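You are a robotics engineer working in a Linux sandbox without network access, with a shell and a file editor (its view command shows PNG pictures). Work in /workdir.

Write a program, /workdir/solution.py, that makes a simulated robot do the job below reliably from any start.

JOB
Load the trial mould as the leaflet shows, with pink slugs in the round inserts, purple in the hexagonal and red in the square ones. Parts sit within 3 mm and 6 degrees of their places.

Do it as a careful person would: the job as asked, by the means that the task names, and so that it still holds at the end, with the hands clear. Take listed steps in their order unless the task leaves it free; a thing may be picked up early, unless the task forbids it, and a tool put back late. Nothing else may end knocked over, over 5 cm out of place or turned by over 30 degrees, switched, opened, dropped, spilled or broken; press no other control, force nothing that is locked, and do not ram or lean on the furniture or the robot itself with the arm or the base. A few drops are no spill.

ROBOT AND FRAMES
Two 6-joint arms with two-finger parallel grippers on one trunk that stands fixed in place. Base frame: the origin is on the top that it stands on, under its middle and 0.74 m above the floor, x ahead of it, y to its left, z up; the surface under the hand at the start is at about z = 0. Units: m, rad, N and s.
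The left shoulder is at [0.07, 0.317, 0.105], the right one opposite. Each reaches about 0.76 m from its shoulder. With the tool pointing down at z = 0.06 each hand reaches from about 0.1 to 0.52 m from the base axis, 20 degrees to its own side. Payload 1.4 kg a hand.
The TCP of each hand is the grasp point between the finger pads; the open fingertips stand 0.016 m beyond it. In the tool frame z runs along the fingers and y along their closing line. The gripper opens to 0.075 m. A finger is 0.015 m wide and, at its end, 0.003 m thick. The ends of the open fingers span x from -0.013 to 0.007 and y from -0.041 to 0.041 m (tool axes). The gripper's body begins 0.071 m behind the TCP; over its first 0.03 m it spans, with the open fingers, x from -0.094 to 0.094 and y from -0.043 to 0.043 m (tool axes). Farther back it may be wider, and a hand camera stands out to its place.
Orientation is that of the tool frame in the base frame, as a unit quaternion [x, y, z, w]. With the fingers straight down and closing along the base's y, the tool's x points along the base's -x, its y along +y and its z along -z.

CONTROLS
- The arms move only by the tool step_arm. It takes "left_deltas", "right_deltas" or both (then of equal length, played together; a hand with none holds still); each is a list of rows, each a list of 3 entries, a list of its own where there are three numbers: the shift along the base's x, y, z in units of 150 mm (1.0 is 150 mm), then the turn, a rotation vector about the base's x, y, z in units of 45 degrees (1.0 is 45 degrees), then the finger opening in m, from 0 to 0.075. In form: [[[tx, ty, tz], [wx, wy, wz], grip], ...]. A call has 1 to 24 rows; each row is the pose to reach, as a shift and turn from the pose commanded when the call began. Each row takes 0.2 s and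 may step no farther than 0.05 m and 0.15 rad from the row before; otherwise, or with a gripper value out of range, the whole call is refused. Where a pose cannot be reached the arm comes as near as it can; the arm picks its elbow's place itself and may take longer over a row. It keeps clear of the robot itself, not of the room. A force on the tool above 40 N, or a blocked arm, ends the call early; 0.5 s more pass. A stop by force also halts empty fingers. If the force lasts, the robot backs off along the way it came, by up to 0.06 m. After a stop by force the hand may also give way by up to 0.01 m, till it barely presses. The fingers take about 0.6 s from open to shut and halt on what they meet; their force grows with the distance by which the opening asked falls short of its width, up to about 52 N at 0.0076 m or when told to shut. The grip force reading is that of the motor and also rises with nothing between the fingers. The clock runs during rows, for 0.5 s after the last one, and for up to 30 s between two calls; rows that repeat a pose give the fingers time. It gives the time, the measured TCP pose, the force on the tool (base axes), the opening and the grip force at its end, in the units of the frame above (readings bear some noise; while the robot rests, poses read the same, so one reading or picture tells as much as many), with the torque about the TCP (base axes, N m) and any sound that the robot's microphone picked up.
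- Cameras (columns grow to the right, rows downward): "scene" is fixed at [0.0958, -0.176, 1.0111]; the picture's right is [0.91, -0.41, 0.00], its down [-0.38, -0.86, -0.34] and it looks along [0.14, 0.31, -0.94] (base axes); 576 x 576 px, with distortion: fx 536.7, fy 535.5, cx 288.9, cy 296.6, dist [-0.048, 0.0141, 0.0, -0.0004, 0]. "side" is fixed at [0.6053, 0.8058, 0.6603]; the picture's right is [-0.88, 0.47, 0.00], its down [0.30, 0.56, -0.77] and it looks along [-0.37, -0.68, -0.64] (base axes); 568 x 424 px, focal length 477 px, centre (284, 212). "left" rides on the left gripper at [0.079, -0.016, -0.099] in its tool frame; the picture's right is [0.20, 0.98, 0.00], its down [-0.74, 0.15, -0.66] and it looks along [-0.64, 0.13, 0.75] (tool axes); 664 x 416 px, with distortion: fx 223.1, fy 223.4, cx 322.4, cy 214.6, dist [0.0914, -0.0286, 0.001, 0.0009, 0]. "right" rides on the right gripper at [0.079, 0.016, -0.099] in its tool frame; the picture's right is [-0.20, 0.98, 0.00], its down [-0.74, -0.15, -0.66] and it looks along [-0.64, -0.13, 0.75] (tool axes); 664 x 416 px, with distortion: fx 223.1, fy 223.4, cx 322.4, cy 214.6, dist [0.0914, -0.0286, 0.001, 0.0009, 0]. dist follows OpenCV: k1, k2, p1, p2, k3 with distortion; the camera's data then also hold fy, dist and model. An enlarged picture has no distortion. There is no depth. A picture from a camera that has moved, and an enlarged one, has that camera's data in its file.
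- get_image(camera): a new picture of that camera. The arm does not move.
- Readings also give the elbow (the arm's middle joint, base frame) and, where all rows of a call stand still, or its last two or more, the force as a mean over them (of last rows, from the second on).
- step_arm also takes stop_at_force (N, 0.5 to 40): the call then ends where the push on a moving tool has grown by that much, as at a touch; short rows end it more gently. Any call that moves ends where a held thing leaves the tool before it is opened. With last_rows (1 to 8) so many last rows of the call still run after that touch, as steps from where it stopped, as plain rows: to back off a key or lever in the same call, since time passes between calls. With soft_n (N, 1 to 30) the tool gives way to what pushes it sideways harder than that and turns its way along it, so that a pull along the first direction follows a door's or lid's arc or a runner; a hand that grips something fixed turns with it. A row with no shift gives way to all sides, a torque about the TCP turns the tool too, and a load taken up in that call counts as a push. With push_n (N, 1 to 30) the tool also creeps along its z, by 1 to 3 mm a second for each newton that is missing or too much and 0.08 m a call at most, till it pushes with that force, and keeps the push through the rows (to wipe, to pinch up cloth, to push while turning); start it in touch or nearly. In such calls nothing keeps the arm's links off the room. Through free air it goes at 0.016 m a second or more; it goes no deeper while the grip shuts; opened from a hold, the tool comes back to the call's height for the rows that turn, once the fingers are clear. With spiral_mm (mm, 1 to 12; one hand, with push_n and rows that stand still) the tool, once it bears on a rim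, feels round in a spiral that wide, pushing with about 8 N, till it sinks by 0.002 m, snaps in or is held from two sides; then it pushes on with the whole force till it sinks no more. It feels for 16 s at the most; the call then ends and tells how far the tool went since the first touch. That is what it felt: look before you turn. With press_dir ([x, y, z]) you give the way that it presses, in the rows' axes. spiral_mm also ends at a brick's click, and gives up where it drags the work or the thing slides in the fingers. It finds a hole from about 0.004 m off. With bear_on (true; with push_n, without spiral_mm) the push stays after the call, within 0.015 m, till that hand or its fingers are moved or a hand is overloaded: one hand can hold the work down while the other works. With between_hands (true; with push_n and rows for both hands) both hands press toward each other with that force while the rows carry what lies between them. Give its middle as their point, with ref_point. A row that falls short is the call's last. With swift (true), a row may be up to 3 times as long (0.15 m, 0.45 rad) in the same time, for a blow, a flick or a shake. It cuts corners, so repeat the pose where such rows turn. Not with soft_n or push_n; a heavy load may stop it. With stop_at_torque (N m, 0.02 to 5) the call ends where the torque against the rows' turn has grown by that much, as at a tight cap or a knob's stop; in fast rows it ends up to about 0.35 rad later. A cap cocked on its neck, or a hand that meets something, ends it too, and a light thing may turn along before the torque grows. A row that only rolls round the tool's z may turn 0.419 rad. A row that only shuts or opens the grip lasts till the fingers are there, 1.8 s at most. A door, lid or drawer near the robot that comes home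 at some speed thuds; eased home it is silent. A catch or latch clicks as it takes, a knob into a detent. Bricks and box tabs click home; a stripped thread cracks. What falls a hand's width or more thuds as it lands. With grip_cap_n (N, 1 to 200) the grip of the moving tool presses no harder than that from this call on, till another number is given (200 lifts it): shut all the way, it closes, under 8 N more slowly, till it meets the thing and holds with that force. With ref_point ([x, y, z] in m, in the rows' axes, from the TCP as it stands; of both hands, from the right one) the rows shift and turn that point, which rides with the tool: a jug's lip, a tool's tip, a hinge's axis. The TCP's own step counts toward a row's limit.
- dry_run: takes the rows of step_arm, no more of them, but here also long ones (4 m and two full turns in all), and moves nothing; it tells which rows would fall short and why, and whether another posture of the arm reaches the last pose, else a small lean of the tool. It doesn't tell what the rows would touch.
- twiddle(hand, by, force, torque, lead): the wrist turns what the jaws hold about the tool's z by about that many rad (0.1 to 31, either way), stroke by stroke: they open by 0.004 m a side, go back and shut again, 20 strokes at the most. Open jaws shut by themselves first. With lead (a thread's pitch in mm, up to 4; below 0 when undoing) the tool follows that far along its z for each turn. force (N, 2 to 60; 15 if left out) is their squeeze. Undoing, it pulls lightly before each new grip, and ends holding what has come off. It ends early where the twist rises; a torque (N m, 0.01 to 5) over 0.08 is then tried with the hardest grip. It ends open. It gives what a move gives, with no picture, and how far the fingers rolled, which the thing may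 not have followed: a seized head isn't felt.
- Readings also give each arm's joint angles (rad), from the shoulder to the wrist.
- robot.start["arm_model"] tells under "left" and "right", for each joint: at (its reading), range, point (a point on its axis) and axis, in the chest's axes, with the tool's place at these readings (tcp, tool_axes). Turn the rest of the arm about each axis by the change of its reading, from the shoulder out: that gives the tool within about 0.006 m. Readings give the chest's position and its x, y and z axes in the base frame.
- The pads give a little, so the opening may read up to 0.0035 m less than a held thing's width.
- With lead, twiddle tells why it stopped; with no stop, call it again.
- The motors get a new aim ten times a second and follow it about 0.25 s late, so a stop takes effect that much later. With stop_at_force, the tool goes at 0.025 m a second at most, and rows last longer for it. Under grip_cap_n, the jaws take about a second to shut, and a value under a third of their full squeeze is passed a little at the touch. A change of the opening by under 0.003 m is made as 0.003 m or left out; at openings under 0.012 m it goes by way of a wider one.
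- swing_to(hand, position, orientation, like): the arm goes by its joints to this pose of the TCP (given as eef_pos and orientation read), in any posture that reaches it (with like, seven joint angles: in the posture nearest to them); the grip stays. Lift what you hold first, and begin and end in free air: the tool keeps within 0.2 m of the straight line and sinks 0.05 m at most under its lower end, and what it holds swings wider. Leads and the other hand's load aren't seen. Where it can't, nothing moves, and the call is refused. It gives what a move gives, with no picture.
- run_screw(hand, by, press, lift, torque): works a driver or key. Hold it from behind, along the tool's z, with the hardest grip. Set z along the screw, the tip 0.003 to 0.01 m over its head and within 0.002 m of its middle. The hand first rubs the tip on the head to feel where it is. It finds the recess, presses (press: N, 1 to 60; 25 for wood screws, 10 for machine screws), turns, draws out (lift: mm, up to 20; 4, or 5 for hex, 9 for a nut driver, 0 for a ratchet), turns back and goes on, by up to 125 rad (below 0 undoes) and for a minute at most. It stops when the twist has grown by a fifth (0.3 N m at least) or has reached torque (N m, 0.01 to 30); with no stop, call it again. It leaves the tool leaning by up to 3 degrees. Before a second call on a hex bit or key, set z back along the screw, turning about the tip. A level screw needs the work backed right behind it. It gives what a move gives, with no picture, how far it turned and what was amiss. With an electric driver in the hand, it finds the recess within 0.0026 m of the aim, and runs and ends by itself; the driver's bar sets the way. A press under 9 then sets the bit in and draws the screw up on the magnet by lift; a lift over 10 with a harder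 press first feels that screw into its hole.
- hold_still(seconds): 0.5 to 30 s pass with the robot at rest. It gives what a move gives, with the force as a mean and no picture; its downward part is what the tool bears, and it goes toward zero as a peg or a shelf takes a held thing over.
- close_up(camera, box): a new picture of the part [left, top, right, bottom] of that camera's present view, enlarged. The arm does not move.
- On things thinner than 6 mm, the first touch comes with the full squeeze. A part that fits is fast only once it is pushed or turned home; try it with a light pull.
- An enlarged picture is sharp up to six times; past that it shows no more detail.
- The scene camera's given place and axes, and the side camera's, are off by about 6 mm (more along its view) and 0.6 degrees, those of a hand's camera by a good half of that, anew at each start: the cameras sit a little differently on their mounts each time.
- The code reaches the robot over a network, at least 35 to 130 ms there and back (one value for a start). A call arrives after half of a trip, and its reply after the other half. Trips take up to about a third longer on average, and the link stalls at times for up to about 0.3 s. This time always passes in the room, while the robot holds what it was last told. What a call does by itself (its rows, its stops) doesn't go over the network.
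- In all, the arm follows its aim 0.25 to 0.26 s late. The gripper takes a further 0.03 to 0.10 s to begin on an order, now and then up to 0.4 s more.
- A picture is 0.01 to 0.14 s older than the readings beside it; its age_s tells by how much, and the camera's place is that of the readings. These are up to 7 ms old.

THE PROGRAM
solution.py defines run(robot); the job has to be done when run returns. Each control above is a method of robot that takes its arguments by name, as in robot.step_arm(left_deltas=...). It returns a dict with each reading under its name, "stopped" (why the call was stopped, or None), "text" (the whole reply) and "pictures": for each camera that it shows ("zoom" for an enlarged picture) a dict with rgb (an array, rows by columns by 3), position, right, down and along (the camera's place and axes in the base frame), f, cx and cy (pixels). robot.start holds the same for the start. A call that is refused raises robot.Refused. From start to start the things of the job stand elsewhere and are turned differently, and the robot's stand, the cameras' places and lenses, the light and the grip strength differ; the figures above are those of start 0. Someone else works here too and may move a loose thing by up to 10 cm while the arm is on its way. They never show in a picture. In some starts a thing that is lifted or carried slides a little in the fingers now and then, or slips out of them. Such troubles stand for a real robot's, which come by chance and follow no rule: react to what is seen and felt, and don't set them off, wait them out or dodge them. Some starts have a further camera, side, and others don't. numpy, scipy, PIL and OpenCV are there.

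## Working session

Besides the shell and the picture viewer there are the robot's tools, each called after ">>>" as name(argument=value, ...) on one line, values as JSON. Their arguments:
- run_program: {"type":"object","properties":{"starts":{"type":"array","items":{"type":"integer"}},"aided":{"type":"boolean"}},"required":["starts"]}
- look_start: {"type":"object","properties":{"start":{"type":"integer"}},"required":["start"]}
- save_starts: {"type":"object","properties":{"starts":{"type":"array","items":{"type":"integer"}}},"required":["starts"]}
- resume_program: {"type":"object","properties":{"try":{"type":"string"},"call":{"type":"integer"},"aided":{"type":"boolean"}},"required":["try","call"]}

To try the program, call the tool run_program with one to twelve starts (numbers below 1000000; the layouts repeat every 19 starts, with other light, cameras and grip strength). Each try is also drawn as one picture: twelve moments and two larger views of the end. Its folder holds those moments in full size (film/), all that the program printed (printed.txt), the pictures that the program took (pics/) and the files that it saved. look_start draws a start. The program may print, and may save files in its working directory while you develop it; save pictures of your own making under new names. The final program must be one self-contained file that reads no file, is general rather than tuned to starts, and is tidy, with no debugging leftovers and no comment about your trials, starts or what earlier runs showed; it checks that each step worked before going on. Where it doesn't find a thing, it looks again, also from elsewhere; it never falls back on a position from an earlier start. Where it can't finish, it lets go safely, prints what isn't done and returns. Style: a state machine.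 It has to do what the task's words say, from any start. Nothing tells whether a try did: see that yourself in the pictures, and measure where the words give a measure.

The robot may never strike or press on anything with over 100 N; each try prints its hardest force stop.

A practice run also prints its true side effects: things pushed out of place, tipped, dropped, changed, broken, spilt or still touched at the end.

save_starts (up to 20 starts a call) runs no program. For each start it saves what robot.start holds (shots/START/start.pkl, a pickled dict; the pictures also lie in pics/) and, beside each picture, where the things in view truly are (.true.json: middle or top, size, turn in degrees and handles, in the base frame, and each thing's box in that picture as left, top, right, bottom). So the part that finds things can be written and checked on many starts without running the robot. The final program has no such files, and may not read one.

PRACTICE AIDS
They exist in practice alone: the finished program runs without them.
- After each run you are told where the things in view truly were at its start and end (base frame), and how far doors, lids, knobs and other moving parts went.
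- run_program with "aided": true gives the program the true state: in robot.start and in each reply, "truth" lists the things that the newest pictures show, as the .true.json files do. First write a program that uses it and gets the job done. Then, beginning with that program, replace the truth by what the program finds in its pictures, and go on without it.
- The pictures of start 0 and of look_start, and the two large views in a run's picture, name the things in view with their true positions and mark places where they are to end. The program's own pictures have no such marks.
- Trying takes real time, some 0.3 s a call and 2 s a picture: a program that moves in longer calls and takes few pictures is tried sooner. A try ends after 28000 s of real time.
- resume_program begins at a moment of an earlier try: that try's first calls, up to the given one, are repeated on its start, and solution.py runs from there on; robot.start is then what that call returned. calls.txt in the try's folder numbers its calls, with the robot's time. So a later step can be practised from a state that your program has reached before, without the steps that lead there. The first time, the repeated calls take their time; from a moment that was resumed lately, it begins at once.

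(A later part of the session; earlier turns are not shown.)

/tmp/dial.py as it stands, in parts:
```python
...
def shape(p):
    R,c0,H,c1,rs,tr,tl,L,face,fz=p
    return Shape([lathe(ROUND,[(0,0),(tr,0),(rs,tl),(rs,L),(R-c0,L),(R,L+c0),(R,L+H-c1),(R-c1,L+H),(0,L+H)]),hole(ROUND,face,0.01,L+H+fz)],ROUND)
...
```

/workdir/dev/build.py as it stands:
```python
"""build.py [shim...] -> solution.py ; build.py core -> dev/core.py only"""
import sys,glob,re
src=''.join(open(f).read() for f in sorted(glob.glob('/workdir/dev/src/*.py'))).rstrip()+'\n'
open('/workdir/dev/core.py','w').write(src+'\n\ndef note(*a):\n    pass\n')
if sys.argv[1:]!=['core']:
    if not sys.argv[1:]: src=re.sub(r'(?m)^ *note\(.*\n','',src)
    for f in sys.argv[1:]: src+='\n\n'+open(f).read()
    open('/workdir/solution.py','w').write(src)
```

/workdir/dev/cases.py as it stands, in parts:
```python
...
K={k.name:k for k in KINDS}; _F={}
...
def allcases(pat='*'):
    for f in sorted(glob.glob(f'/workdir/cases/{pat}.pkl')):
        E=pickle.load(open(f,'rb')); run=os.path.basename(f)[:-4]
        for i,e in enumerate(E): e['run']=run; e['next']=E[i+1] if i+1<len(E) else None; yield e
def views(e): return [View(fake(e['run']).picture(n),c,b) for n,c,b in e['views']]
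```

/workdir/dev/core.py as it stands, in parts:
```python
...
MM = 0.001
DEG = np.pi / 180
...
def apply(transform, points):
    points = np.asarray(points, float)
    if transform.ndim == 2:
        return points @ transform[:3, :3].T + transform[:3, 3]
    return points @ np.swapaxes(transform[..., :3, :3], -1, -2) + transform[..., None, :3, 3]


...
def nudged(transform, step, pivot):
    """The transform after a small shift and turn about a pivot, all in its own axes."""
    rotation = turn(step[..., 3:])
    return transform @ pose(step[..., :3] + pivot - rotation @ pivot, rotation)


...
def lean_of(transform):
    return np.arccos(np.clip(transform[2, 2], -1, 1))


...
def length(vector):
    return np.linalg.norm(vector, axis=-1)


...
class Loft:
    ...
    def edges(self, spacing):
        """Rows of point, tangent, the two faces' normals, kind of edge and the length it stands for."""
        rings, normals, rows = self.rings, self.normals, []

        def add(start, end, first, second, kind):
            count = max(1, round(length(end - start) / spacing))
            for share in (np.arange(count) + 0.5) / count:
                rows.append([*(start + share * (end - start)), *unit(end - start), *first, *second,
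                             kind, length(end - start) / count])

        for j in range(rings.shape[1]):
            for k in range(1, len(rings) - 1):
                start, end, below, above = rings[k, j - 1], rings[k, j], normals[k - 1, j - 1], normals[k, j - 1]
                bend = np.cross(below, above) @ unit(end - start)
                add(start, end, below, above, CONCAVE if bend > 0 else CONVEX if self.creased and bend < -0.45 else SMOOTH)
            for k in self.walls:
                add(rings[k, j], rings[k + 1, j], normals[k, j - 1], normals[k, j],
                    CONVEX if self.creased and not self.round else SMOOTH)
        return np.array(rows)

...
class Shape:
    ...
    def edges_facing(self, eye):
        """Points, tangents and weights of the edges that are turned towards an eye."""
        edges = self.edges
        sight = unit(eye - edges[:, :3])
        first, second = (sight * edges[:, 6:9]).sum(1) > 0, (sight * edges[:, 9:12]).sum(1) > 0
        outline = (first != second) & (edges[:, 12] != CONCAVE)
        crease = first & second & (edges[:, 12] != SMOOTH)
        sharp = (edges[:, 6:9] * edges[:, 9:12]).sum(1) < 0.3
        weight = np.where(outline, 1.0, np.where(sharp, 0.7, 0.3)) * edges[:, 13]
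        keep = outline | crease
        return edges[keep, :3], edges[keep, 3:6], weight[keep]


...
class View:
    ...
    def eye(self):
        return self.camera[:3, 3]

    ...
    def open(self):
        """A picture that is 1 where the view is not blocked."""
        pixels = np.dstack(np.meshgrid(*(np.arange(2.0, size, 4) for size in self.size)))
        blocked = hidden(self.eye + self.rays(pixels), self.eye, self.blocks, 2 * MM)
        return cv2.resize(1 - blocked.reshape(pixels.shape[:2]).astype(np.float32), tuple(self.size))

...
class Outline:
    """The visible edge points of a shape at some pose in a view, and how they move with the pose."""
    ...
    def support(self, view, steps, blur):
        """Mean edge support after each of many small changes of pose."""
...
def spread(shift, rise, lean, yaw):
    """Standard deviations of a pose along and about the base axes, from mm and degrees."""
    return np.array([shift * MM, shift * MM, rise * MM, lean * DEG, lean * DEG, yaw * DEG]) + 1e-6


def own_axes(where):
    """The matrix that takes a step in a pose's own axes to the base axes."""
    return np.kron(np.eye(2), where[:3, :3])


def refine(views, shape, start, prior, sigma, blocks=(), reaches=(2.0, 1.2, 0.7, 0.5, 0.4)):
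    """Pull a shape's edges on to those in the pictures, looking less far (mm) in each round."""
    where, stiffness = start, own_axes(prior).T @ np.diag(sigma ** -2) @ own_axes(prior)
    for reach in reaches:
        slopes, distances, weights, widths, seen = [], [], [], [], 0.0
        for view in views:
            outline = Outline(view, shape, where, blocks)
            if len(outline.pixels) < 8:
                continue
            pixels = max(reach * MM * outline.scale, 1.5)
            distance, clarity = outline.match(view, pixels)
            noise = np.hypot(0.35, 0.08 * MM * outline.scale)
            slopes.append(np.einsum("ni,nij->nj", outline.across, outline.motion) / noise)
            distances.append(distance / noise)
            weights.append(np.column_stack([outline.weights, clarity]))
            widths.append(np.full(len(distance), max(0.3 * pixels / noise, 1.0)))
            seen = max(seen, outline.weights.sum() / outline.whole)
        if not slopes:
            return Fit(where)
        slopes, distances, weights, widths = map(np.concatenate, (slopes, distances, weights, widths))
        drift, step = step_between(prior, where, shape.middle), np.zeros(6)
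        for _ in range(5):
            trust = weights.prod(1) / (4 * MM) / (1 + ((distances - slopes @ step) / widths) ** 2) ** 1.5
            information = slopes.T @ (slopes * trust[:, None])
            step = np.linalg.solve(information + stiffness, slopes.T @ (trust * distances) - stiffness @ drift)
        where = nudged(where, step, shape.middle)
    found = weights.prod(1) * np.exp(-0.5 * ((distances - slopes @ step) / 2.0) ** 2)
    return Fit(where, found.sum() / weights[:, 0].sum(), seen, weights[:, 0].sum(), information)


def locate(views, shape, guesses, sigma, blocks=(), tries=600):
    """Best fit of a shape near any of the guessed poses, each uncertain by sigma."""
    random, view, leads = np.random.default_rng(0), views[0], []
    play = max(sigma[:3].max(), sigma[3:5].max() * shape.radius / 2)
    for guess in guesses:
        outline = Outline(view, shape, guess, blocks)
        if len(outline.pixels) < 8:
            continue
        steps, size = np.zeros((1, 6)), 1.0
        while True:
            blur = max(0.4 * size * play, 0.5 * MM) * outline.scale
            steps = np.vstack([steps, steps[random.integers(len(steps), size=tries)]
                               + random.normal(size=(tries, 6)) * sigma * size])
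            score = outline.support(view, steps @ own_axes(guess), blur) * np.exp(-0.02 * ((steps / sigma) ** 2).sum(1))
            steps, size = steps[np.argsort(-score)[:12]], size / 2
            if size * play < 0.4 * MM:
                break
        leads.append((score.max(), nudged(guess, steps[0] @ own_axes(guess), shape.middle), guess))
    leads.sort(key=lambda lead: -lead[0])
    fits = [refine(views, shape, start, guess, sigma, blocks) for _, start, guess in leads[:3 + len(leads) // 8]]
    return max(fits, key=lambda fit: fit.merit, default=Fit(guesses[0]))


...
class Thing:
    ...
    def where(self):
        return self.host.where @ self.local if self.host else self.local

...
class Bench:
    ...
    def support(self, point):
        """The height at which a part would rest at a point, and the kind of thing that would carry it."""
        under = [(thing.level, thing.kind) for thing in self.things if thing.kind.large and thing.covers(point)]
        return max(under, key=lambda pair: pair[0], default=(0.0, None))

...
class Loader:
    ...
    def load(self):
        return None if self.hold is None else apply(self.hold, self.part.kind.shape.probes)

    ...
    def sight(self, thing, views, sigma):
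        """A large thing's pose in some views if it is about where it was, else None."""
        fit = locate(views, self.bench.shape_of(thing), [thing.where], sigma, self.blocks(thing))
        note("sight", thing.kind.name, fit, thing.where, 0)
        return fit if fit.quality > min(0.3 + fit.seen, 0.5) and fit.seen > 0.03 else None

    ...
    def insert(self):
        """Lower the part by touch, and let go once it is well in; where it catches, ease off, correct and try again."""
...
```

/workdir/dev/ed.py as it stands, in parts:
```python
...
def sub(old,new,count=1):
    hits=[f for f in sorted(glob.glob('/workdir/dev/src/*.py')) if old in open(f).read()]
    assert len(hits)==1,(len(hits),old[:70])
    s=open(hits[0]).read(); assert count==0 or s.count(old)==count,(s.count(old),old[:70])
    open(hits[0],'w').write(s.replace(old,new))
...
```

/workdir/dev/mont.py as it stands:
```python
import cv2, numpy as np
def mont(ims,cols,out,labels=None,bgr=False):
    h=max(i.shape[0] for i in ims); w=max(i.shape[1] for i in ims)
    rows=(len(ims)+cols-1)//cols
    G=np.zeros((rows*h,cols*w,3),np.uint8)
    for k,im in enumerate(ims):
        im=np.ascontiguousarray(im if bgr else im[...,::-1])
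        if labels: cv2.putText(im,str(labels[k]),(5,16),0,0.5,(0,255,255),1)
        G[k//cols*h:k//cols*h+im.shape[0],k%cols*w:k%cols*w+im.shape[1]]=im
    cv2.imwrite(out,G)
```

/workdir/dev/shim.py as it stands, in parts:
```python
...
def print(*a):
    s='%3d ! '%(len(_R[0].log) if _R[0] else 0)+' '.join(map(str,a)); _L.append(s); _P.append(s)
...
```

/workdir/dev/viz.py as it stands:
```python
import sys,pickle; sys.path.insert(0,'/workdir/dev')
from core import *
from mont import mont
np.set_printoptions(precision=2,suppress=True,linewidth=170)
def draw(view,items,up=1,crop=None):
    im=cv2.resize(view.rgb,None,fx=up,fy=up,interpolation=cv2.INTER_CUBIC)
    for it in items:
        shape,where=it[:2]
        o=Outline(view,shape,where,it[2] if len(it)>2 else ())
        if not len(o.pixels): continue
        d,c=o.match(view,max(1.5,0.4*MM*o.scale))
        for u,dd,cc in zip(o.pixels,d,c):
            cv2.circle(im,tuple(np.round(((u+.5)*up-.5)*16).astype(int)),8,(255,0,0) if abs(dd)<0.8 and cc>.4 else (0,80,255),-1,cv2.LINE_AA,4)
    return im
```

```bash
cd /workdir && cat dev/cases.py; cat dev/cap.py; cat /tmp/near.py; cat /tmp/v1.py | head -60; ls cases | head -80
```

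```text
from viz import *
from replay import Fake
import glob,os
K={k.name:k for k in KINDS}; _F={}
def fake(run):
    if run not in _F: _F[run]=Fake(run)
    return _F[run]
def allcases(pat='*'):
    for f in sorted(glob.glob(f'/workdir/cases/{pat}.pkl')):
        E=pickle.load(open(f,'rb')); run=os.path.basename(f)[:-4]
        for i,e in enumerate(E): e['run']=run; e['next']=E[i+1] if i+1<len(E) else None; yield e
def views(e): return [View(fake(e['run']).picture(n),c,b) for n,c,b in e['views']]
"""Replay runs and save every fit with its inputs: cases/RUN.pkl"""
import sys,os,io,contextlib; sys.path.insert(0,'/workdir/dev')
from replay import *
os.makedirs('/workdir/cases',exist_ok=True); os.chdir('/tmp')
for run in sys.argv[1:]:
    r=Fake(run,int(os.environ.get("UPTO",0))); m=module(r.d+'/solution.py'); out=[]; last={}
    loc=m.locate
    def locate(views,shape,guesses,sigma,blocks=(),**kw):
        f=loc(views,shape,guesses,sigma,blocks,**kw)
        last.update(views=[(v.picture.get('n'),v.camera,v.blocks) for v in views],guesses=guesses,sigma=sigma,blocks=list(blocks),where=f.where,q=f.quality,seen=f.seen); return f
    m.locate=locate; L=[None]
    init=m.Loader.__init__
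    def ini(s,robot): init(s,robot); L[0]=s
    m.Loader.__init__=ini
    def note(tag,*a):
        if len(a)==4 and isinstance(a[1],m.Fit):
            s=L[0]; out.append(dict(last,tag=tag,kind=a[0],n=len(r.log),state=sys._getframe(2).f_code.co_name,tool=s.hand.tool,width=s.hand.width,hold=s.hold,part=s.part and s.part.kind.name,
                things=[(t.kind.name,t.where,t.host is not None) for t in s.bench.things],truth=r.calls[len(r.log)-1][2].get('truth')))
    m.note=note
    with contextlib.redirect_stdout(io.StringIO()):
        try: m.run(r)
        except End: pass
    pickle.dump(out,open(f'/workdir/cases/{run}.pkl','wb')); print(run,len(out),len(r.log),len(r.calls))
import sys,time; sys.path.insert(0,'/workdir/dev')
from cases import *
F=fake('016_start202')
class R:
    start=F.start
    def hold_still(s,**k): return F.start
hand=Hand(R(),'right'); b=Bench(hand.linkage.foot); b.bare[:]=True; P=Planner(hand,b); print(b.foot)
tm=[t for t in F.calls[499][2]['truth'] if 'mould' in t['name']][0]; print(tm['centre'],tm['yaw'])
b.add(Thing(MOULD,flat_pose(*tm['centre'][:2],0,tm['yaw']*DEG)))
for t in b.vacancies(*INSERTS): b.add(t)
for t in b.vacancies(*SLUGS)[:3]+b.vacancies(*SLUGS)[4:]: b.add(t)
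def can(path,op):
    T=np.array(path); body=P.body(op,None)[0]
    return P.room_from_arm(apply(T,body),hand.calibration.angles_for(T)).min()>2*MM
hand.can_follow=can; hand.reading=hand.station(0.2,0,0.15)
L=Loader(None); L.hand,L.bench,L.planner=hand,b,P
for x,y in ((0.125,-0.366),):
  for hd in range(0,180,30):
    L.part=Thing(SLUGS[1],pose((x,y,0.009),about(2,hd*DEG)@about(1,np.pi/2))@pose(-SLUGS[1].shape.middle)); b.things.append(L.part)
    t=time.time(); ok=L.plan_grip(); T=L.part.where@L.grip if ok else None
    print(x,y,'r%.0f'%(length(np.array([x,y,0])-b.foot)*1000),'gap%.0f'%(b.one(MOULD).distance(np.array([x,y,0]))*1000),hd,ok and (L.skew,round(np.degrees(np.arccos(-T[2,2]))),round(P.cost(T[None],open_for(L.part.kind,14,L.skew))[0],1)),'%.1fs'%(time.time()-t),flush=True); b.forget(L.part)
import sys; sys.path.insert(0,'/workdir/dev')
from cases import *
def bench_of(e):
    b=Bench(np.zeros(3)); 
    m=None
    for name,where,host in e['things']:
        t=Thing(K[name],where)
        if name=='mould': m=t
        b.things.append(t)
    for t,(name,where,host) in zip(b.things,e['things']):
        if host and name!='thermometer': t.host=m; t.local=inverse(m.where)@where
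    return b,m
if __name__=='__main__':
  ims=[]
  for e in allcases('022_start136'):
    if e['tag']=='sight' and e['n'] in (564,610):
        b,m=bench_of(e); v=views(e)[0]
        ims.append(draw(v,[(b.shape_of(m),e['where'],e['blocks'])],2)); print(e['q'],e['seen'])
  mont(ims,1,'/workdir/pics/tmp.png')
012_start100.pkl
012_start101.pkl
012_start102.pkl
012_start103.pkl
012_start104.pkl
012_start110.pkl
013_start101.pkl
014_start100.pkl
014_start102.pkl
014_start104.pkl
014_start110.pkl
022_start136.pkl
023_start301.pkl
023_start304.pkl
```

```bash
cd /workdir && cat /tmp/fit5.py; cat dev/ed.py; cat dev/inject.py; cat dev/mkinj.py; cat dev/sm.sh; ls runs | tail -30
```

```text
import sys,glob,re; sys.path.insert(0,'/workdir/dev')
from viz import *
from scipy.optimize import least_squares
D=pickle.load(open('/tmp/D4.pkl','rb')); L=D[0]['L']
OK,BAD,OP=pickle.load(open('/tmp/B4.pkl','rb')); M=(OK+BAD)/2
X,Y,_,_=pickle.load(open('/tmp/map.pkl','rb')); i=np.where(Y)[0]; i=i[(i>0)&~Y[i-1]]
M2=(X[i]+X[i-1])/2; M=np.vstack([M,M2]); OP=np.r_[OP,np.full(len(M2),.04)]; n1=len(OK)
cam=np.array([.079,.016,-.099]); T=L.forward(M); B={o:hand_points(o,cam) for o in set(OP)}
P=np.array([apply(t,B[o]) for t,o in zip(T,OP)])-L.foot
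grp=np.r_[np.zeros(50),np.ones(12),2*np.ones(12),3*np.ones(P.shape[1]-74)].astype(int)
(sh,el,*_),_=L.joints(M); sh=sh-L.foot; el=el-L.foot
def caps(a,b):
    off,ax=P-a[:,None],(b-a)[:,None]; s=np.clip((off*ax).sum(-1)/(ax*ax).sum(-1),0,1); return length(off-s[...,None]*ax)
z=np.zeros_like(sh)
def parts(x,use):
    x=x*MM; infl=np.array([x[6],0,x[7],0])[grp]*('i' in use)
    out=[caps(z+[0,0,x[8]*('l' in use)],z+[0,0,x[0]])-x[1],caps(sh,el)-x[2]]
    if 'p' in use: out.append(np.max([np.abs(P[...,0])-x[3],np.abs(P[...,1])-x[4],P[...,2]-x[5]],0))
    if 's' in use: out.append(length(P-sh[:,None]-[0,0,x[10]])-x[9])
    return np.array(out)-infl
for use,x0 in (('',[90,67,24]),('p',[90,60,24]),('pi',[90,60,24]),('ps',[60,45,24]),('psi',[60,45,24]),('pl',[100,60,24]),('pli',[100,60,24])):
    x0=np.r_[x0,45,110,30,0,0,70 if 'l' in use else 0,45,0].astype(float)
    f=lambda x: parts(x,use).min((0,2))/MM
    r=least_squares(f,x0,loss='soft_l1',f_scale=3,diff_step=None,max_nfev=25); e=f(r.x)
    print(use,r.x.round(0),np.percentile(e[:n1],[2,10,25,50,75,90,98]).round(0),np.percentile(e[n1:],[2,10,50,90,98]).round(0),np.bincount(parts(r.x,use).min(2).argmin(0)),flush=True)
import glob
def sub(old,new,count=1):
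    hits=[f for f in sorted(glob.glob('/workdir/dev/src/*.py')) if old in open(f).read()]
    assert len(hits)==1,(len(hits),old[:70])
    s=open(hits[0]).read(); assert count==0 or s.count(old)==count,(s.count(old),old[:70])
    open(hits[0],'w').write(s.replace(old,new))
def between(a,b,new):
    hits=[f for f in sorted(glob.glob('/workdir/dev/src/*.py')) if a in open(f).read()]
    assert len(hits)==1,(len(hits),a)
    s=open(hits[0]).read(); i=s.index(a); j=s.index(b,i+len(a))
    open(hits[0],'w').write(s[:i]+new+s[j:])
# dev only: deliberate drops, to exercise the recoveries
_PLAIN=%PLAIN%
_I={}
def _key(start): return int(start['pictures']['scene']['cx']*1000+start['pictures']['scene']['f']*7000)
def _setup(self):
    if 'plan' in _I: return
    k=_key(self.robot.start); rng=_I['rng']=np.random.default_rng(k); _I['count']={}; _I['plan']=plan={}
    if k in _PLAIN: return
    for step,n in enumerate(%COUNTS%):
        for i in rng.choice([6,6,4,1,1][step],n,replace=False): plan[step,int(i)]=str(rng.choice(['lift','mid','above','above','hover']))
    note('inject plan',str(plan))
def _due(self,modes):
    _setup(self); step=[self.part.kind in s for s in STEPS].index(True)
    key=step,sum(t.host is not None for t in self.bench.all(*STEPS[step]))
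    if _I['plan'].get(key) in modes: return _I['plan'].pop(key)
def _drop(self,mode,aside):
    if aside: self.move([shifted(self.hand.tool,np.r_[_I['rng'].uniform(-1,1,2)*aside*MM,0])])
    note('inject',mode,(self.hand.tool@self.hold)[:3,3]/MM)
    self.hand.set_fingers(min(self.hand.width+10*MM,0.075)); self.hand.set_fingers(0.0) if not self.part.kind.large and mode!='hover' else None
    self.hand.opening=0; self.hand.width=0.0 if self.holding() else self.hand.width
    raise Setback('INJECTED '+mode+' '+self.part.kind.name)
_carry,_align,_insert=Loader.carry,Loader.align,Loader.insert
def carry(self):
    m=_due(self,('lift','mid'))
    if m=='mid':
        g=self.planner.place(self.part.kind,self.hold,self.planner.seatings)
        if g is not None:
            p=self.planner.route(g,self.hand.width,self.load); self.move(p[1:max(2,int(len(p)*_I['rng'].uniform(.3,.8)))])
    if m: _drop(self,m,0)
    return _carry(self)
def align(self):
    if m:=_due(self,('above',)): _drop(self,m,15)
    return _align(self)
def insert(self):
    if m:=_due(self,('hover',)): _drop(self,m,5)
    return _insert(self)
Loader.carry,Loader.align,Loader.insert=carry,align,insert
"""mkinj.py COUNTS [plain runs...] -> solution.py with injected drops"""
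import sys,os; sys.path.insert(0,'/workdir/dev')
from lg import load
keys=[]
for r in sys.argv[2:]:
    S=load(r)[1]; keys.append(int(S['pictures']['scene']['cx']*1000+S['pictures']['scene']['f']*7000))
s=open('/workdir/dev/inject.py').read().replace('%PLAIN%',str(keys)).replace('%COUNTS%',sys.argv[1])
open('/tmp/inj.py','w').write(s); os.system('cd /workdir; python dev/build.py dev/shim.py /tmp/inj.py'); print(keys)
#!/bin/bash
# sm.sh BATCH : one line of events per run
for d in /workdir/runs/$1*; do echo "=== $(basename $d)"; grep -E '^ *[0-9]+ (!|SURVEY|SEARCH|SET_DOWN|GIVE|FINISH)| plan rest| inject plan' $d/notes.txt | cut -c1-170 | awk '{printf "%s | ", $0} END{print ""}' | sed 's/  */ /g' | cut -c1-${2:-2200}; done
017_start2
018_start202
019_start201
020_start202
021_start201
022_start132
022_start133
022_start136
022_start138
022_start139
022_start141
022_start142
022_start143
022_start144
022_start148
023_start300
023_start301
023_start302
023_start303
023_start304
023_start305
023_start306
023_start307
023_start308
023_start309
023_start310
023_start311
024_start1
024_start2
024_start7
```

```bash
cd /workdir && cp -r dev/src dev/src_023
python dev/build.py core; cat > /tmp/c1.py <<'E'
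import sys; sys.path.insert(0,'/workdir/dev')
from cases import *
for run in ('023_start304','023_start301'):
  for e in allcases(run):
    if 'square' in e['kind'] and e['n']>150: print(run,e['n'],e['tag'],e['state'],'q%.2f s%.2f'%(e['q'],e['seen']),(e['where'][:3,3]/MM).round(0),round(lean_of(e['where'])/DEG),len(e['guesses']),(e['sigma']/[MM,MM,MM,DEG,DEG,DEG]).round(1))
E
python /tmp/c1.py; cat dev/viz.py
```

```text
023_start304 180 pick g q0.92 s0.88 [191. 350.   0.] 0 216 [6. 6. 6. 9. 9. 9.]
023_start304 182 pick g q0.11 s0.36 [182. 366.  25.] 86 216 [6. 6. 6. 9. 9. 9.]
023_start304 189 inspect review q0.85 s0.53 [350. 171.  14.] 0 1 [1.5 1.5 1.5 2.  2.  2. ]
023_start304 193 inspect review q0.50 s0.61 [292. 173.  13.] 3 1 [1.5 1.5 1.5 2.  2.  2. ]
023_start304 198 inspect review q0.58 s0.72 [292. 170.  19.] 2 1 [1.5 1.5 1.5 2.  2.  2. ]
023_start304 202 recognise find_small q0.10 s0.70 [175. 348.  10.] 86 216 [7. 7. 7. 9. 9. 9.]
023_start304 203 recognise find_small q0.89 s0.61 [159. 280.   8.] 92 216 [7. 7. 7. 9. 9. 9.]
023_start301 167 pick g q0.90 s0.89 [300. -68.   1.] 0 216 [6. 6. 6. 9. 9. 9.]
023_start301 169 pick g q0.88 s0.85 [300. -68.   1.] 0 1 [4. 4. 3. 1. 1. 4.]
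023_start301 176 hold carry q0.92 s0.63 [300. -66.  87.] 1 1 [2. 2. 2. 3. 3. 3.]
023_start301 180 hold align q0.93 s0.63 [ 306. -342.   92.] 0 1 [2. 2. 2. 3. 3. 3.]
023_start301 183 hold align q0.92 s0.63 [ 309. -343.   34.] 1 1 [2. 2. 2. 3. 3. 3.]
023_start301 188 check g q0.72 s0.74 [ 305. -342.   18.] 2 1 [2. 2. 2. 3. 3. 3.]
023_start301 197 inspect review q0.42 s0.61 [ 249. -340.   15.] 5 1 [1.5 1.5 1.5 2.  2.  2. ]
023_start301 203 inspect review q0.41 s0.74 [ 245. -346.   16.] 4 1 [1.5 1.5 1.5 2.  2.  2. ]
023_start301 209 inspect review q0.43 s0.60 [ 248. -342.   13.] 4 1 [1.5 1.5 1.5 2.  2.  2. ]
023_start301 213 pick g q0.88 s0.61 [ 308. -343.   14.] 0 216 [6. 6. 6. 9. 9. 9.]
023_start301 267 pick g q0.88 s0.86 [ 133. -185.    1.] 0 216 [6. 6. 6. 9. 9. 9.]
023_start301 269 pick g q0.85 s0.87 [ 133. -185.    0.] 0 1 [4. 4. 3. 1. 1. 4.]
023_start301 274 hold carry q0.92 s0.64 [ 134. -183.   90.] 0 1 [2. 2. 2. 3. 3. 3.]
023_start301 278 hold align q0.89 s0.64 [ 251. -346.   89.] 0 1 [2. 2. 2. 3. 3. 3.]
023_start301 281 hold align q0.88 s0.64 [ 253. -346.   34.] 0 1 [2. 2. 2. 3. 3. 3.]
023_start301 288 check g q0.88 s0.73 [ 252. -346.   14.] 0 1 [2. 2. 2. 3. 3. 3.]
import sys,pickle; sys.path.insert(0,'/workdir/dev')
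from core import *
from mont import mont
np.set_printoptions(precision=2,suppress=True,linewidth=170)
def draw(view,items,up=1,crop=None):
    im=cv2.resize(view.rgb,None,fx=up,fy=up,interpolation=cv2.INTER_CUBIC)
    for it in items:
        shape,where=it[:2]
        o=Outline(view,shape,where,it[2] if len(it)>2 else ())
        if not len(o.pixels): continue
        d,c=o.match(view,max(1.5,0.4*MM*o.scale))
        for u,dd,cc in zip(o.pixels,d,c):
            cv2.circle(im,tuple(np.round(((u+.5)*up-.5)*16).astype(int)),8,(255,0,0) if abs(dd)<0.8 and cc>.4 else (0,80,255),-1,cv2.LINE_AA,4)
    return im
```

```bash
cd /workdir && cat > /tmp/e1.py <<'E'
import sys; sys.path.insert(0,'/workdir/dev')
from ed import *
sub('''        """Rows of point, tangent, the two faces' normals, kind of edge and the length it stands for."""''','''        """Rows of point, tangent, the two faces' normals, kind of edge, the length it stands for and solidity."""''')
sub('''                             kind, length(end - start) / count])''','''                             kind, length(end - start) / count, self.solid])''')
sub('''        """Points, tangents and weights of the edges that are turned towards an eye."""''','''        """Points, tangents and weights of the edges that are turned towards an eye; holes show only from above."""''')
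sub('''        keep = outline | crease
''','''        keep = (outline | crease) & ((edges[:, 14] > 0) | (sight[:, 2] > 0.15))
''')
E
python /tmp/e1.py && python dev/build.py core; cat > /tmp/c2.py <<'E'
import sys,time; sys.path.insert(0,'/workdir/dev')
from cases import *
def leads_of(views, shape, guesses, sigma, blocks=(), tries=600):
    random, view, leads = np.random.default_rng(0), views[0], []
    play = max(sigma[:3].max(), sigma[3:5].max() * shape.radius / 2)
    for guess in guesses:
        outline = Outline(view, shape, guess, blocks)
        if len(outline.pixels) < 8:
            continue
        steps, size = np.zeros((1, 6)), 1.0
        while True:
            blur = max(0.4 * size * play, 0.5 * MM) * outline.scale
            steps = np.vstack([steps, steps[random.integers(len(steps), size=tries)] + random.normal(size=(tries, 6)) * sigma * size])
            score = outline.support(view, steps @ own_axes(guess), blur) * np.exp(-0.02 * ((steps / sigma) ** 2).sum(1))
            steps, size = steps[np.argsort(-score)[:12]], size / 2
            if size * play < 0.4 * MM: break
        leads.append((score.max(), nudged(guess, steps[0] @ own_axes(guess), shape.middle), guess, outline.weights.sum()))
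    return leads
if __name__=='__main__':
  for run,n in (('023_start304',203),('023_start301',188)):
    for e in allcases(run):
        if e['n']==n and 'square' in e['kind']:
            v=views(e); sh=K[e['kind']].shape
            L=leads_of(v,sh,e['guesses'],e['sigma'],e['blocks'])
            R=[(l[0],l[3]/MM,refine(v,sh,l[1],l[2],e['sigma'],e['blocks'])) for l in L]
            order=np.argsort([-r[0] for r in R]).argsort(); order2=np.argsort([-r[0]*r[1] for r in R]).argsort()
            for k in np.argsort([-r[2].merit for r in R])[:8]:
                s,x,f=R[k]; print(run,'rank',order[k],order2[k],'score %.2f ext %.0f q%.2f merit %.0f'%(s,x,f.quality,f.merit/MM),(f.where[:3,3]/MM).round(0),round(lean_of(f.where)/DEG))
            if len(L)==1:
                g=e['guesses'][0]; f=refine(v,sh,g,g,e['sigma'],e['blocks']); print('guess',(g[:3,3]/MM).round(1),f.quality,f.merit/MM,(f.where[:3,3]/MM).round(1))
E
python /tmp/c2.py
```

```text
023_start304 rank 72 50 score 0.24 ext 200 q0.72 merit 80 [157. 294.  -4.] 1
023_start304 rank 52 25 score 0.28 ext 236 q0.67 merit 76 [161. 286.   2.] 22
023_start304 rank 3 9 score 0.55 ext 145 q0.87 merit 75 [143. 292.   7.] 90
023_start304 rank 4 1 score 0.50 ext 213 q0.69 merit 75 [157. 290.  -4.] 9
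023_start304 rank 6 13 score 0.49 ext 154 q0.85 merit 75 [172. 296.   9.] 99
023_start304 rank 34 62 score 0.33 ext 135 q0.87 merit 73 [155. 307.   6.] 88
023_start304 rank 42 48 score 0.30 ext 166 q0.76 merit 68 [156. 294.  22.] 170
023_start304 rank 7 0 score 0.49 ext 218 q0.66 merit 67 [157. 291.  -4.] 6
023_start301 rank 0 0 score 0.51 ext 194 q0.72 merit 84 [ 305. -342.   18.] 2
guess [ 308.2 -342.8   13.8] 0.7409843919394934 85.85297217907267 [ 309.2 -341.9   14.9]
```

```bash
cd /workdir && cat > /tmp/c3.py <<'E'
import sys,time; sys.path.insert(0,'/workdir/dev'); sys.path.insert(0,'/tmp')
from c2 import *
ims=[]
for run,n in (('023_start304',203),('023_start301',188)):
    for e in allcases(run):
        if e['n']==n and 'square' in e['kind']:
            v=views(e); sh=K[e['kind']].shape
            print([ (t['name'],t.get('centre'),t.get('top'),t.get('yaw')) for t in e['truth'] or [] if 'square' in t['name']])
            L=leads_of(v,sh,e['guesses'],e['sigma'],e['blocks'])
            R=sorted([refine(v,sh,l[1],l[2],e['sigma'],e['blocks']) for l in L],key=lambda f:-f.merit)
            if len(L)==1: g=e['guesses'][0]; R=[R[0],refine(v,sh,g,g,e['sigma'],e['blocks'])]
            else: R=[R[0],R[2]]
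            for f in R: ims.append(draw(v[0],[(sh,f.where,e['blocks'])],1))
mont(ims,2,'/workdir/pics/tmp.png')
E
python /tmp/c3.py
```

```text
[('square insert', [0.335, 0.17, 0.028], None, -87.0), ('square insert', [0.141, 0.293, 0.014], None, -82.0)]
[('square insert', [0.319, -0.352, 0.028], None, -87.0), ('square insert', [0.146, -0.193, 0.014], None, -75.0)]
```

View /workdir/pics/tmp.png

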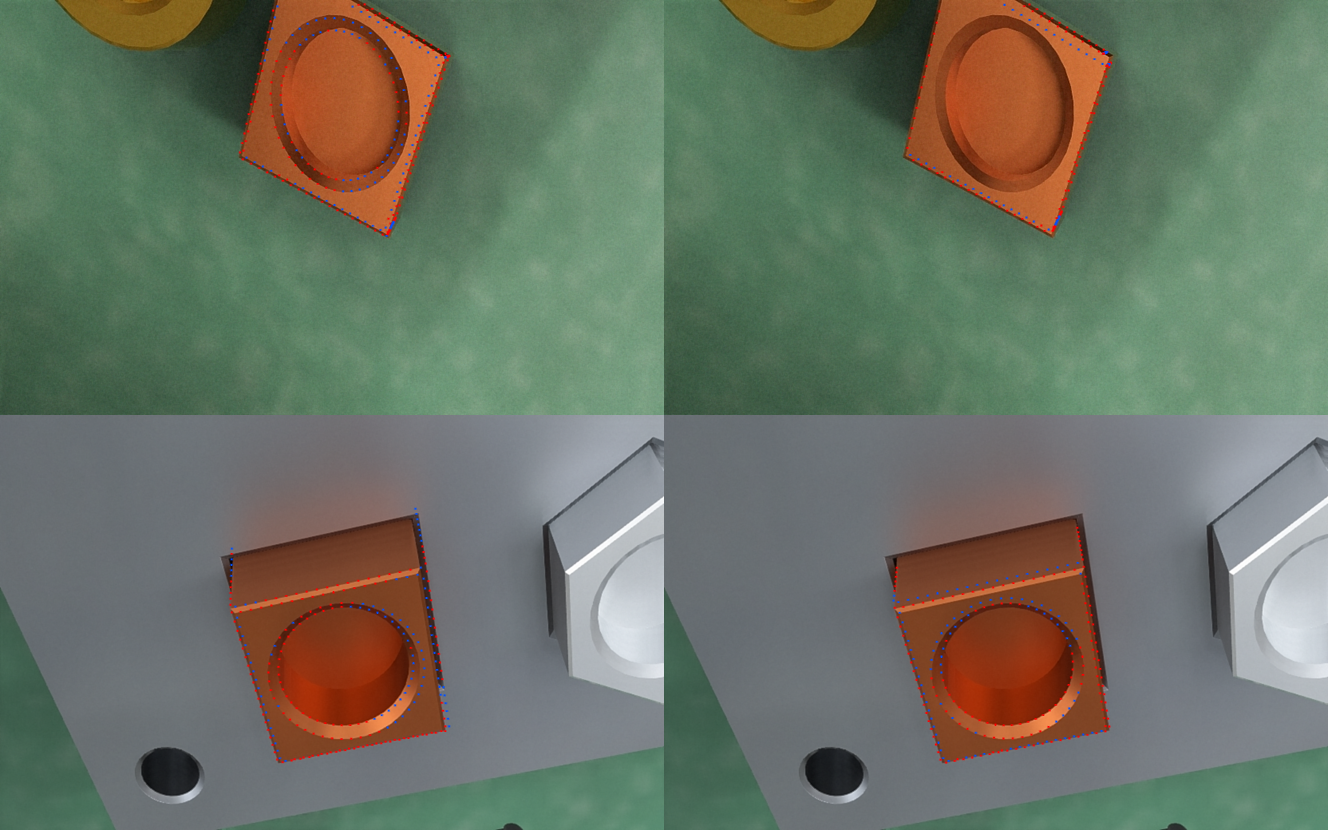

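```bash
cd /workdir && cat > /tmp/c4.py <<'E'
import sys,time; sys.path.insert(0,'/workdir/dev'); sys.path.insert(0,'/tmp')
from cases import *
def search(view,shape,guess,sigma,blocks,tries,finest,random):
    play = max(sigma[:3].max(), sigma[3:5].max() * shape.radius / 2)
    outline = Outline(view, shape, guess, blocks)
    if len(outline.pixels) < 8: return None
    steps, size = np.zeros((1, 6)), 1.0
    while True:
        blur = max(0.4 * size * play, finest) * outline.scale
        steps = np.vstack([steps, steps[random.integers(len(steps), size=tries)] + random.normal(size=(tries, 6)) * sigma * size])
        score = outline.support(view, steps @ own_axes(guess), blur) * np.exp(-0.02 * ((steps / sigma) ** 2).sum(1))
        steps, size = steps[np.argsort(-score)[:12]], size / 2
        if size * play < 0.8*finest: break
    return score.max(), nudged(guess, steps[0] @ own_axes(guess), shape.middle), guess, outline.weights.sum()
def variants(v,sh,G,sigma,blocks):
    out={}; rnd=np.random.default_rng(0)
    L=[l for l in (search(v[0],sh,g,sigma,blocks,600,.5*MM,rnd) for g in G) if l]
    if not L: return None
    n=3+len(L)//8; best=lambda F:max(F,key=lambda f:f[0].merit); memo={}
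    def ref(i):
        if i not in memo: memo[i]=(refine(v,sh,L[i][1],L[i][2],sigma,blocks),L[i][2])
        return memo[i]
    out['base']=best([ref(i) for i in np.argsort([-l[0] for l in L])[:n]])
    top=[ref(i) for i in np.argsort([-l[0]*l[3] for l in L])[:n]]
    out['ext']=b=best(top)
    i=int(np.argmax([l[0]*l[3] for l in L]))
    out['short']=best([b,(refine(v,sh,L[i][1],L[i][2],sigma,blocks,(.7,.5,.4)),L[i][2])])
    def polish(b,sg,fin,tries=600):
        l=search(v[0],sh,b[0].where,np.minimum(sg,sigma),blocks,tries,fin,rnd)
        return best([b,(refine(v,sh,l[1],b[1],sigma,blocks,(.7,.5,.4)),b[1])]) if l else b
    out['pol']=polish(b,spread(1.5,2,2,2),.25*MM)
    out['pol2k']=polish(b,spread(1.5,2,2,2),.25*MM,2000)
    top.sort(key=lambda f:-f[0].merit)
    out['pol3']=best([out['pol']]+[polish(t,spread(1.5,2,2,2),.25*MM) for t in top[1:3]])
    c=b
    for k in range(6):
        f=refine(v,sh,nudged(c[0].where,(rnd.normal(size=6)*np.minimum(sigma,spread(.8,1.5,2,1)))@own_axes(c[0].where),sh.middle),c[1],sigma,blocks,(1.2,.7,.5,.4)); c=best([c,(f,c[1])])
    out['hop6']=c
    return {k:(f.merit,f.quality,f.where) for k,(f,_) in out.items()}
if __name__=='__main__':
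    part=int(sys.argv[1]); R=[]; t0=time.time()
    for k,e in enumerate(allcases('0[12][234]*')):
        if e['tag'] not in ('pick','check','hold','inspect') or K[e['kind']].large: continue
        special=(e['run'],e['n']) in (('023_start301',188),)
        if (k%2!=part or len(e['guesses'])>1 and k%8>1 or e['tag']=='hold' and k%6>1) and not special: continue
        if e['q']<.45: continue
        try: v=views(e)
        except Exception as x: continue
        sh=K[e['kind']].pinched if e['tag']=='hold' else K[e['kind']].shape
        r=variants(v,sh,e['guesses'],e['sigma'],e['blocks'])
        if r: R.append((e['run'],e['n'],e['tag'],e['kind'],len(e['guesses']),r))
        if time.time()-t0>520: break
    pickle.dump(R,open(f'/tmp/R{part}.pkl','wb')); print(len(R),R[-1][:2])
E
export OMP_NUM_THREADS=1 OPENBLAS_NUM_THREADS=1; python /tmp/c4.py 0 & python /tmp/c4.py 1; wait
cat > /tmp/c5.py <<'E'
import sys; sys.path.insert(0,'/workdir/dev')
from viz import *
R=sum((pickle.load(open(f'/tmp/R{p}.pkl','rb')) for p in (0,1)),[])
names=list(R[0][5]); 
for sel,f in (('single',lambda r:r[4]==1),('multi',lambda r:r[4]>1)):
    S=[r for r in R if f(r)]; M=np.array([[r[5][k][0] for k in names] for r in S]); rel=M/M.max(1,keepdims=True)
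    print(sel,len(S)); 
    for i,k in enumerate(names): print('  %-6s mean %.3f  <.95 %d  <.9 %d <.8 %d'%(k,rel[:,i].mean(),(rel[:,i]<.95).sum(),(rel[:,i]<.9).sum(),(rel[:,i]<.8).sum()))
    for r,x in zip(S,rel):
        if x.min()<.88:
            b=max(r[5].values(),key=lambda t:t[0]); w=r[5]['base'][2]
            print(r[:5],x.round(2),'q %.2f->%.2f'%(r[5]['base'][1],b[1]),((b[2]-w)[:3,3]/MM).round(1),round(np.degrees(np.arccos(np.clip(b[2][:3,2]@w[:3,2],-1,1)))))
E
python /tmp/c5.py
```

```text
316 ('023_start304', 217)
349 ('023_start304', 219)
single 655
  base   mean 0.988  <.95 26  <.9 18 <.8 14
  ext    mean 0.988  <.95 26  <.9 18 <.8 14
  short  mean 0.995  <.95 12  <.9 5 <.8 2
  pol    mean 0.994  <.95 12  <.9 6 <.8 5
  pol2k  mean 0.995  <.95 9  <.9 4 <.8 4
  pol3   mean 0.994  <.95 12  <.9 6 <.8 5
  hop6   mean 0.999  <.95 6  <.9 2 <.8 0
('014_start102', 533, 'pick', 'thermometer', 1) [0.83 0.83 0.99 1.   0.99 1.   0.92] q 0.80->0.90 [-0.1  0.   0.5] 0
('014_start104', 375, 'inspect', 'hexagonal insert', 1) [0.68 0.68 1.   0.99 0.75 0.99 0.94] q 0.68->0.87 [1.1 0.6 2.1] 2
('014_start104', 579, 'inspect', 'guide pin', 1) [0.79 0.79 0.79 0.8  0.79 0.8  1.  ] q 0.79->0.80 [ 0.  -0.1 -0. ] 0
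('014_start110', 186, 'check', 'square insert', 1) [0.75 0.75 1.   1.   1.   1.   1.  ] q 0.76->0.91 [-0.7  0.  -0.3] 3
('014_start110', 436, 'inspect', 'square insert', 1) [0.58 0.58 1.   1.   1.   1.   1.  ] q 0.67->0.96 [ 1.5  1.7 -1.6] 3
('022_start136', 669, 'inspect', 'hexagonal insert', 1) [0.64 0.64 0.99 0.99 0.99 0.99 1.  ] q 0.60->0.81 [-0.5 -0.6 -0.9] 3
('023_start301', 188, 'check', 'square insert', 1) [0.73 0.73 1.   0.73 1.   0.73 1.  ] q 0.72->0.89 [ 3.4 -0.4 -3.8] 2
('023_start301', 194, 'inspect', 'round insert', 1) [0.6  0.6  1.   1.   0.96 1.   1.  ] q 0.64->0.87 [-0.4  0.6 -0.5] 3
('014_start104', 380, 'inspect', 'pink slug', 1) [0.72 0.72 0.72 0.72 0.72 0.72 1.  ] q 0.49->0.56 [-1.5  0.5  1.9] 0
('014_start104', 424, 'pick', 'pink slug', 1) [0.75 0.75 1.   0.75 1.   0.75 1.  ] q 0.75->0.89 [ 0.6 -2.  -1.5] 1
('014_start110', 432, 'check', 'guide pin', 1) [0.8 0.8 0.8 0.8 0.8 0.8 1. ] q 0.83->0.85 [-0.1 -0.1  0. ] 0
('014_start110', 439, 'inspect', 'square insert', 1) [0.73 0.73 1.   1.   1.   1.   1.  ] q 0.75->0.95 [ 2.7  0.2 -4. ] 3
('014_start110', 479, 'pick', 'thermometer', 1) [0.76 0.76 1.   1.   1.   1.   0.83] q 0.75->0.89 [0.1 0.  0.8] 1
('022_start136', 625, 'inspect', 'hexagonal insert', 1) [0.62 0.62 0.98 0.99 1.   0.99 1.  ] q 0.59->0.76 [-0.7  0.8 -0.8] 4
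('023_start301', 188, 'check', 'square insert', 1) [0.73 0.73 1.   0.73 1.   0.73 1.  ] q 0.72->0.89 [ 3.4 -0.4 -3.8] 2
('023_start304', 193, 'inspect', 'square insert', 1) [0.85 0.85 0.85 1.   1.   1.   1.  ] q 0.50->0.54 [-1.3 -1.3 -1.8] 2
('023_start304', 217, 'pick', 'round insert', 1) [0.84 0.84 0.84 0.96 1.   0.96 0.84] q 0.75->0.84 [-0.1  0.2  1.7] 0
multi 10
  base   mean 0.966  <.95 1  <.9 1 <.8 1
  ext    mean 0.968  <.95 1  <.9 1 <.8 1
  short  mean 0.994  <.95 0  <.9 0 <.8 0
  pol    mean 0.970  <.95 1  <.9 1 <.8 1
  pol2k  mean 0.972  <.95 1  <.9 1 <.8 1
  pol3   mean 0.972  <.95 1  <.9 1 <.8 1
  hop6   mean 0.980  <.95 1  <.9 1 <.8 0
('023_start304', 208, 'pick', 'round insert', 70) [0.75 0.75 1.   0.75 0.75 0.75 0.81] q 0.71->0.87 [-3.9  3.   2. ] 10
```

```bash
cd /workdir && cat > /tmp/e2.py <<'E'
import sys; sys.path.insert(0,'/workdir/dev')
from ed import *
sub('''def refine(views, shape, start, prior, sigma, blocks=(), reaches=(2.0, 1.2, 0.7, 0.5, 0.4)):''','''def refine(views, shape, start, prior, sigma, blocks, reaches):''')
sub('''        leads.append((score.max(), nudged(''','''        leads.append((score.max() * outline.weights.sum(), nudged(''')
sub('''    fits = [refine(views, shape, start, guess, sigma, blocks) for _, start, guess in leads[:3 + len(leads) // 8]]
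''','''    fits = [refine(views, shape, start, guess, sigma, blocks, reaches) for _, start, guess in leads[:3 + len(leads) // 8]
            for reaches in ((2.0, 1.2, 0.7, 0.5, 0.4), (0.7, 0.5, 0.4))]
''')
E
python /tmp/e2.py && python dev/build.py core; cat > /tmp/c6.py <<'E'
import sys,time; sys.path.insert(0,'/workdir/dev'); sys.path.insert(0,'/tmp')
from cases import *
part=int(sys.argv[1]); t0=time.time(); k=0
for e in allcases('0[21][34]*'):
    if len(e['guesses'])<12 or K[e['kind']].large: continue
    if e['run']<'02' and not (e['q']>.55 and (lean_of(e['where'])>.2)) and not .5<e['q']<.7: continue
    k+=1
    if k%2!=part: continue
    try: v=views(e)
    except Exception: continue
    sh=K[e['kind']].pinched if e['tag']=='hold' else K[e['kind']].shape
    f=locate(v,sh,e['guesses'],e['sigma'],e['blocks']); d=apply(f.where,sh.middle)-apply(e['where'],sh.middle)
    a=np.degrees(np.arccos(np.clip(f.where[:3,2]@e['where'][:3,2],-1,1))); a=min(a,180-a) if K[e['kind']].reversible else a
    if max(f.quality,e['q'])>.5 and (abs(f.quality-e['q'])>.05 or length(d)>2*MM or a>5): print(e['run'],e['n'],e['tag'],e['kind'],len(e['guesses']),'q %.2f->%.2f'%(e['q'],f.quality),(d/MM).round(0),'lean %.0f->%.0f'%(lean_of(e['where'])/DEG,lean_of(f.where)/DEG),flush=True)
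    if time.time()-t0>500: break
print('done',k,e['run'])
E
export OMP_NUM_THREADS=1 OPENBLAS_NUM_THREADS=1; python /tmp/c6.py 0 > /tmp/o0 & python /tmp/c6.py 1 >/tmp/o1; wait; sort /tmp/o0 /tmp/o1
```

```text
014_start104 626 pick thermometer 70 q 0.67->0.88 [-0.  0.  1.] lean 1->0
023_start304 203 recognise square insert 216 q 0.89->0.75 [-1.  1.  8.] lean 92->0
023_start304 208 pick round insert 70 q 0.71->0.87 [-2.  2.  2.] lean 10->3
023_start304 210 pick round insert 70 q 0.76->0.87 [-1.  2.  1.] lean 10->1
done 21 023_start304
done 21 023_start304
```

```bash
cd /workdir && python /tmp/fit5.py; cat dev/exp4.py
```

```text
 [ 87.  67.  28.  45. 110.  30.   0.   0.   0.  45.   0.] [-24. -15.  -7.  -1.   7.  18.  31.] [-14.  -8.   1.   8.  21.] [1189  255]
p [94. 63. 27. 47. 94. 30.  0.  0.  0. 45.  0.] [-20. -13.  -6.  -1.   3.   8.  12.] [-12.  -6.   3.   8.  12.] [855 196 393]
pi [142.  37.  47.  45.  97.  29.   2. -18.   0.  45.   0.] [-9. -6. -3.  0.  3.  6. 11.] [-11.  -7.  -0.   7.  13.] [  2 982 460]
ps [60. 33. 27. 43. 96. 32. 10. 20.  0. 48. -6.] [-11.  -6.  -3.  -0.   3.   7.  10.] [-10.  -6.   0.   6.  11.] [  0 215 425 804]
psi [     60.      42.      36.      45.      97.      29.       2.      -9. -268827.      47.      -1.] [-9. -6. -3. -0.  3.  6. 10.] [-10.  -6.   0.   7.  12.] [  7 266 452 719]
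pl [ 89.  66.  27.  43. 104.  28.   0.  -0.  89.  45.   0.] [-15.  -7.  -4.  -1.   3.   7.  11.] [-11.  -6.   1.   7.  11.] [843 214 387]
pli [100.  66.  43.  44. 102.  28.   2. -16. 102.  45.   0.] [-9. -6. -3. -0.  3.  6. 11.] [-10.  -7.   0.   7.  13.] [768 265 411]
def note(*a): pass
def run(robot):
    import pickle,time
    hand=Hand(robot,'right'); L=hand.linkage; rng=np.random.default_rng(int(robot.start['pictures']['scene']['f']*1000)); out=[]; t0=time.time()
    hand.follow([raised(hand.tool,0.04)])
    hand.opening=0.04
    hand.follow([hand.station(0.22,0,0.16)])
    while len(out)<700 and time.time()-t0<420:
        az=rng.uniform(-70,70)*DEG; lean=rng.uniform(0,65)*DEG; dirn=rng.uniform(-110,110)*DEG; sw=rng.uniform(-150,150)*DEG
        R=turn(lean*np.array([-np.sin(dirn),np.cos(dirn),0]))@about(2,sw)@DOWN
        rs=np.r_[0.2,0.17,0.15,0.135,np.arange(0.125,0.047,-0.004)]
        T=np.array([flat_pose(*L.foot,az)@pose((r,0,0.024),R)@pose(-PAD) for r in rs])
        A=L.solve(T); ok=((A>L.LOW+.03)&(A<L.HIGH-.03)).all(1)
        if not ok[:14].all(): continue
        n=int(np.argmin(np.r_[ok,False])); op=float(rng.choice([0.032,0.044]))
        try: txt=robot.dry_run(**hand.rows(T[:n],op))['text']
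        except robot.Refused as e: txt='REF '+str(e)
        out.append((az,lean,dirn,sw,op,rs[:n],A[:n],txt))
    pickle.dump((out,robot.start['arm_model'],robot.start['chest position']),open('map4.pkl','wb')); print(len(out),time.time()-t0)
```

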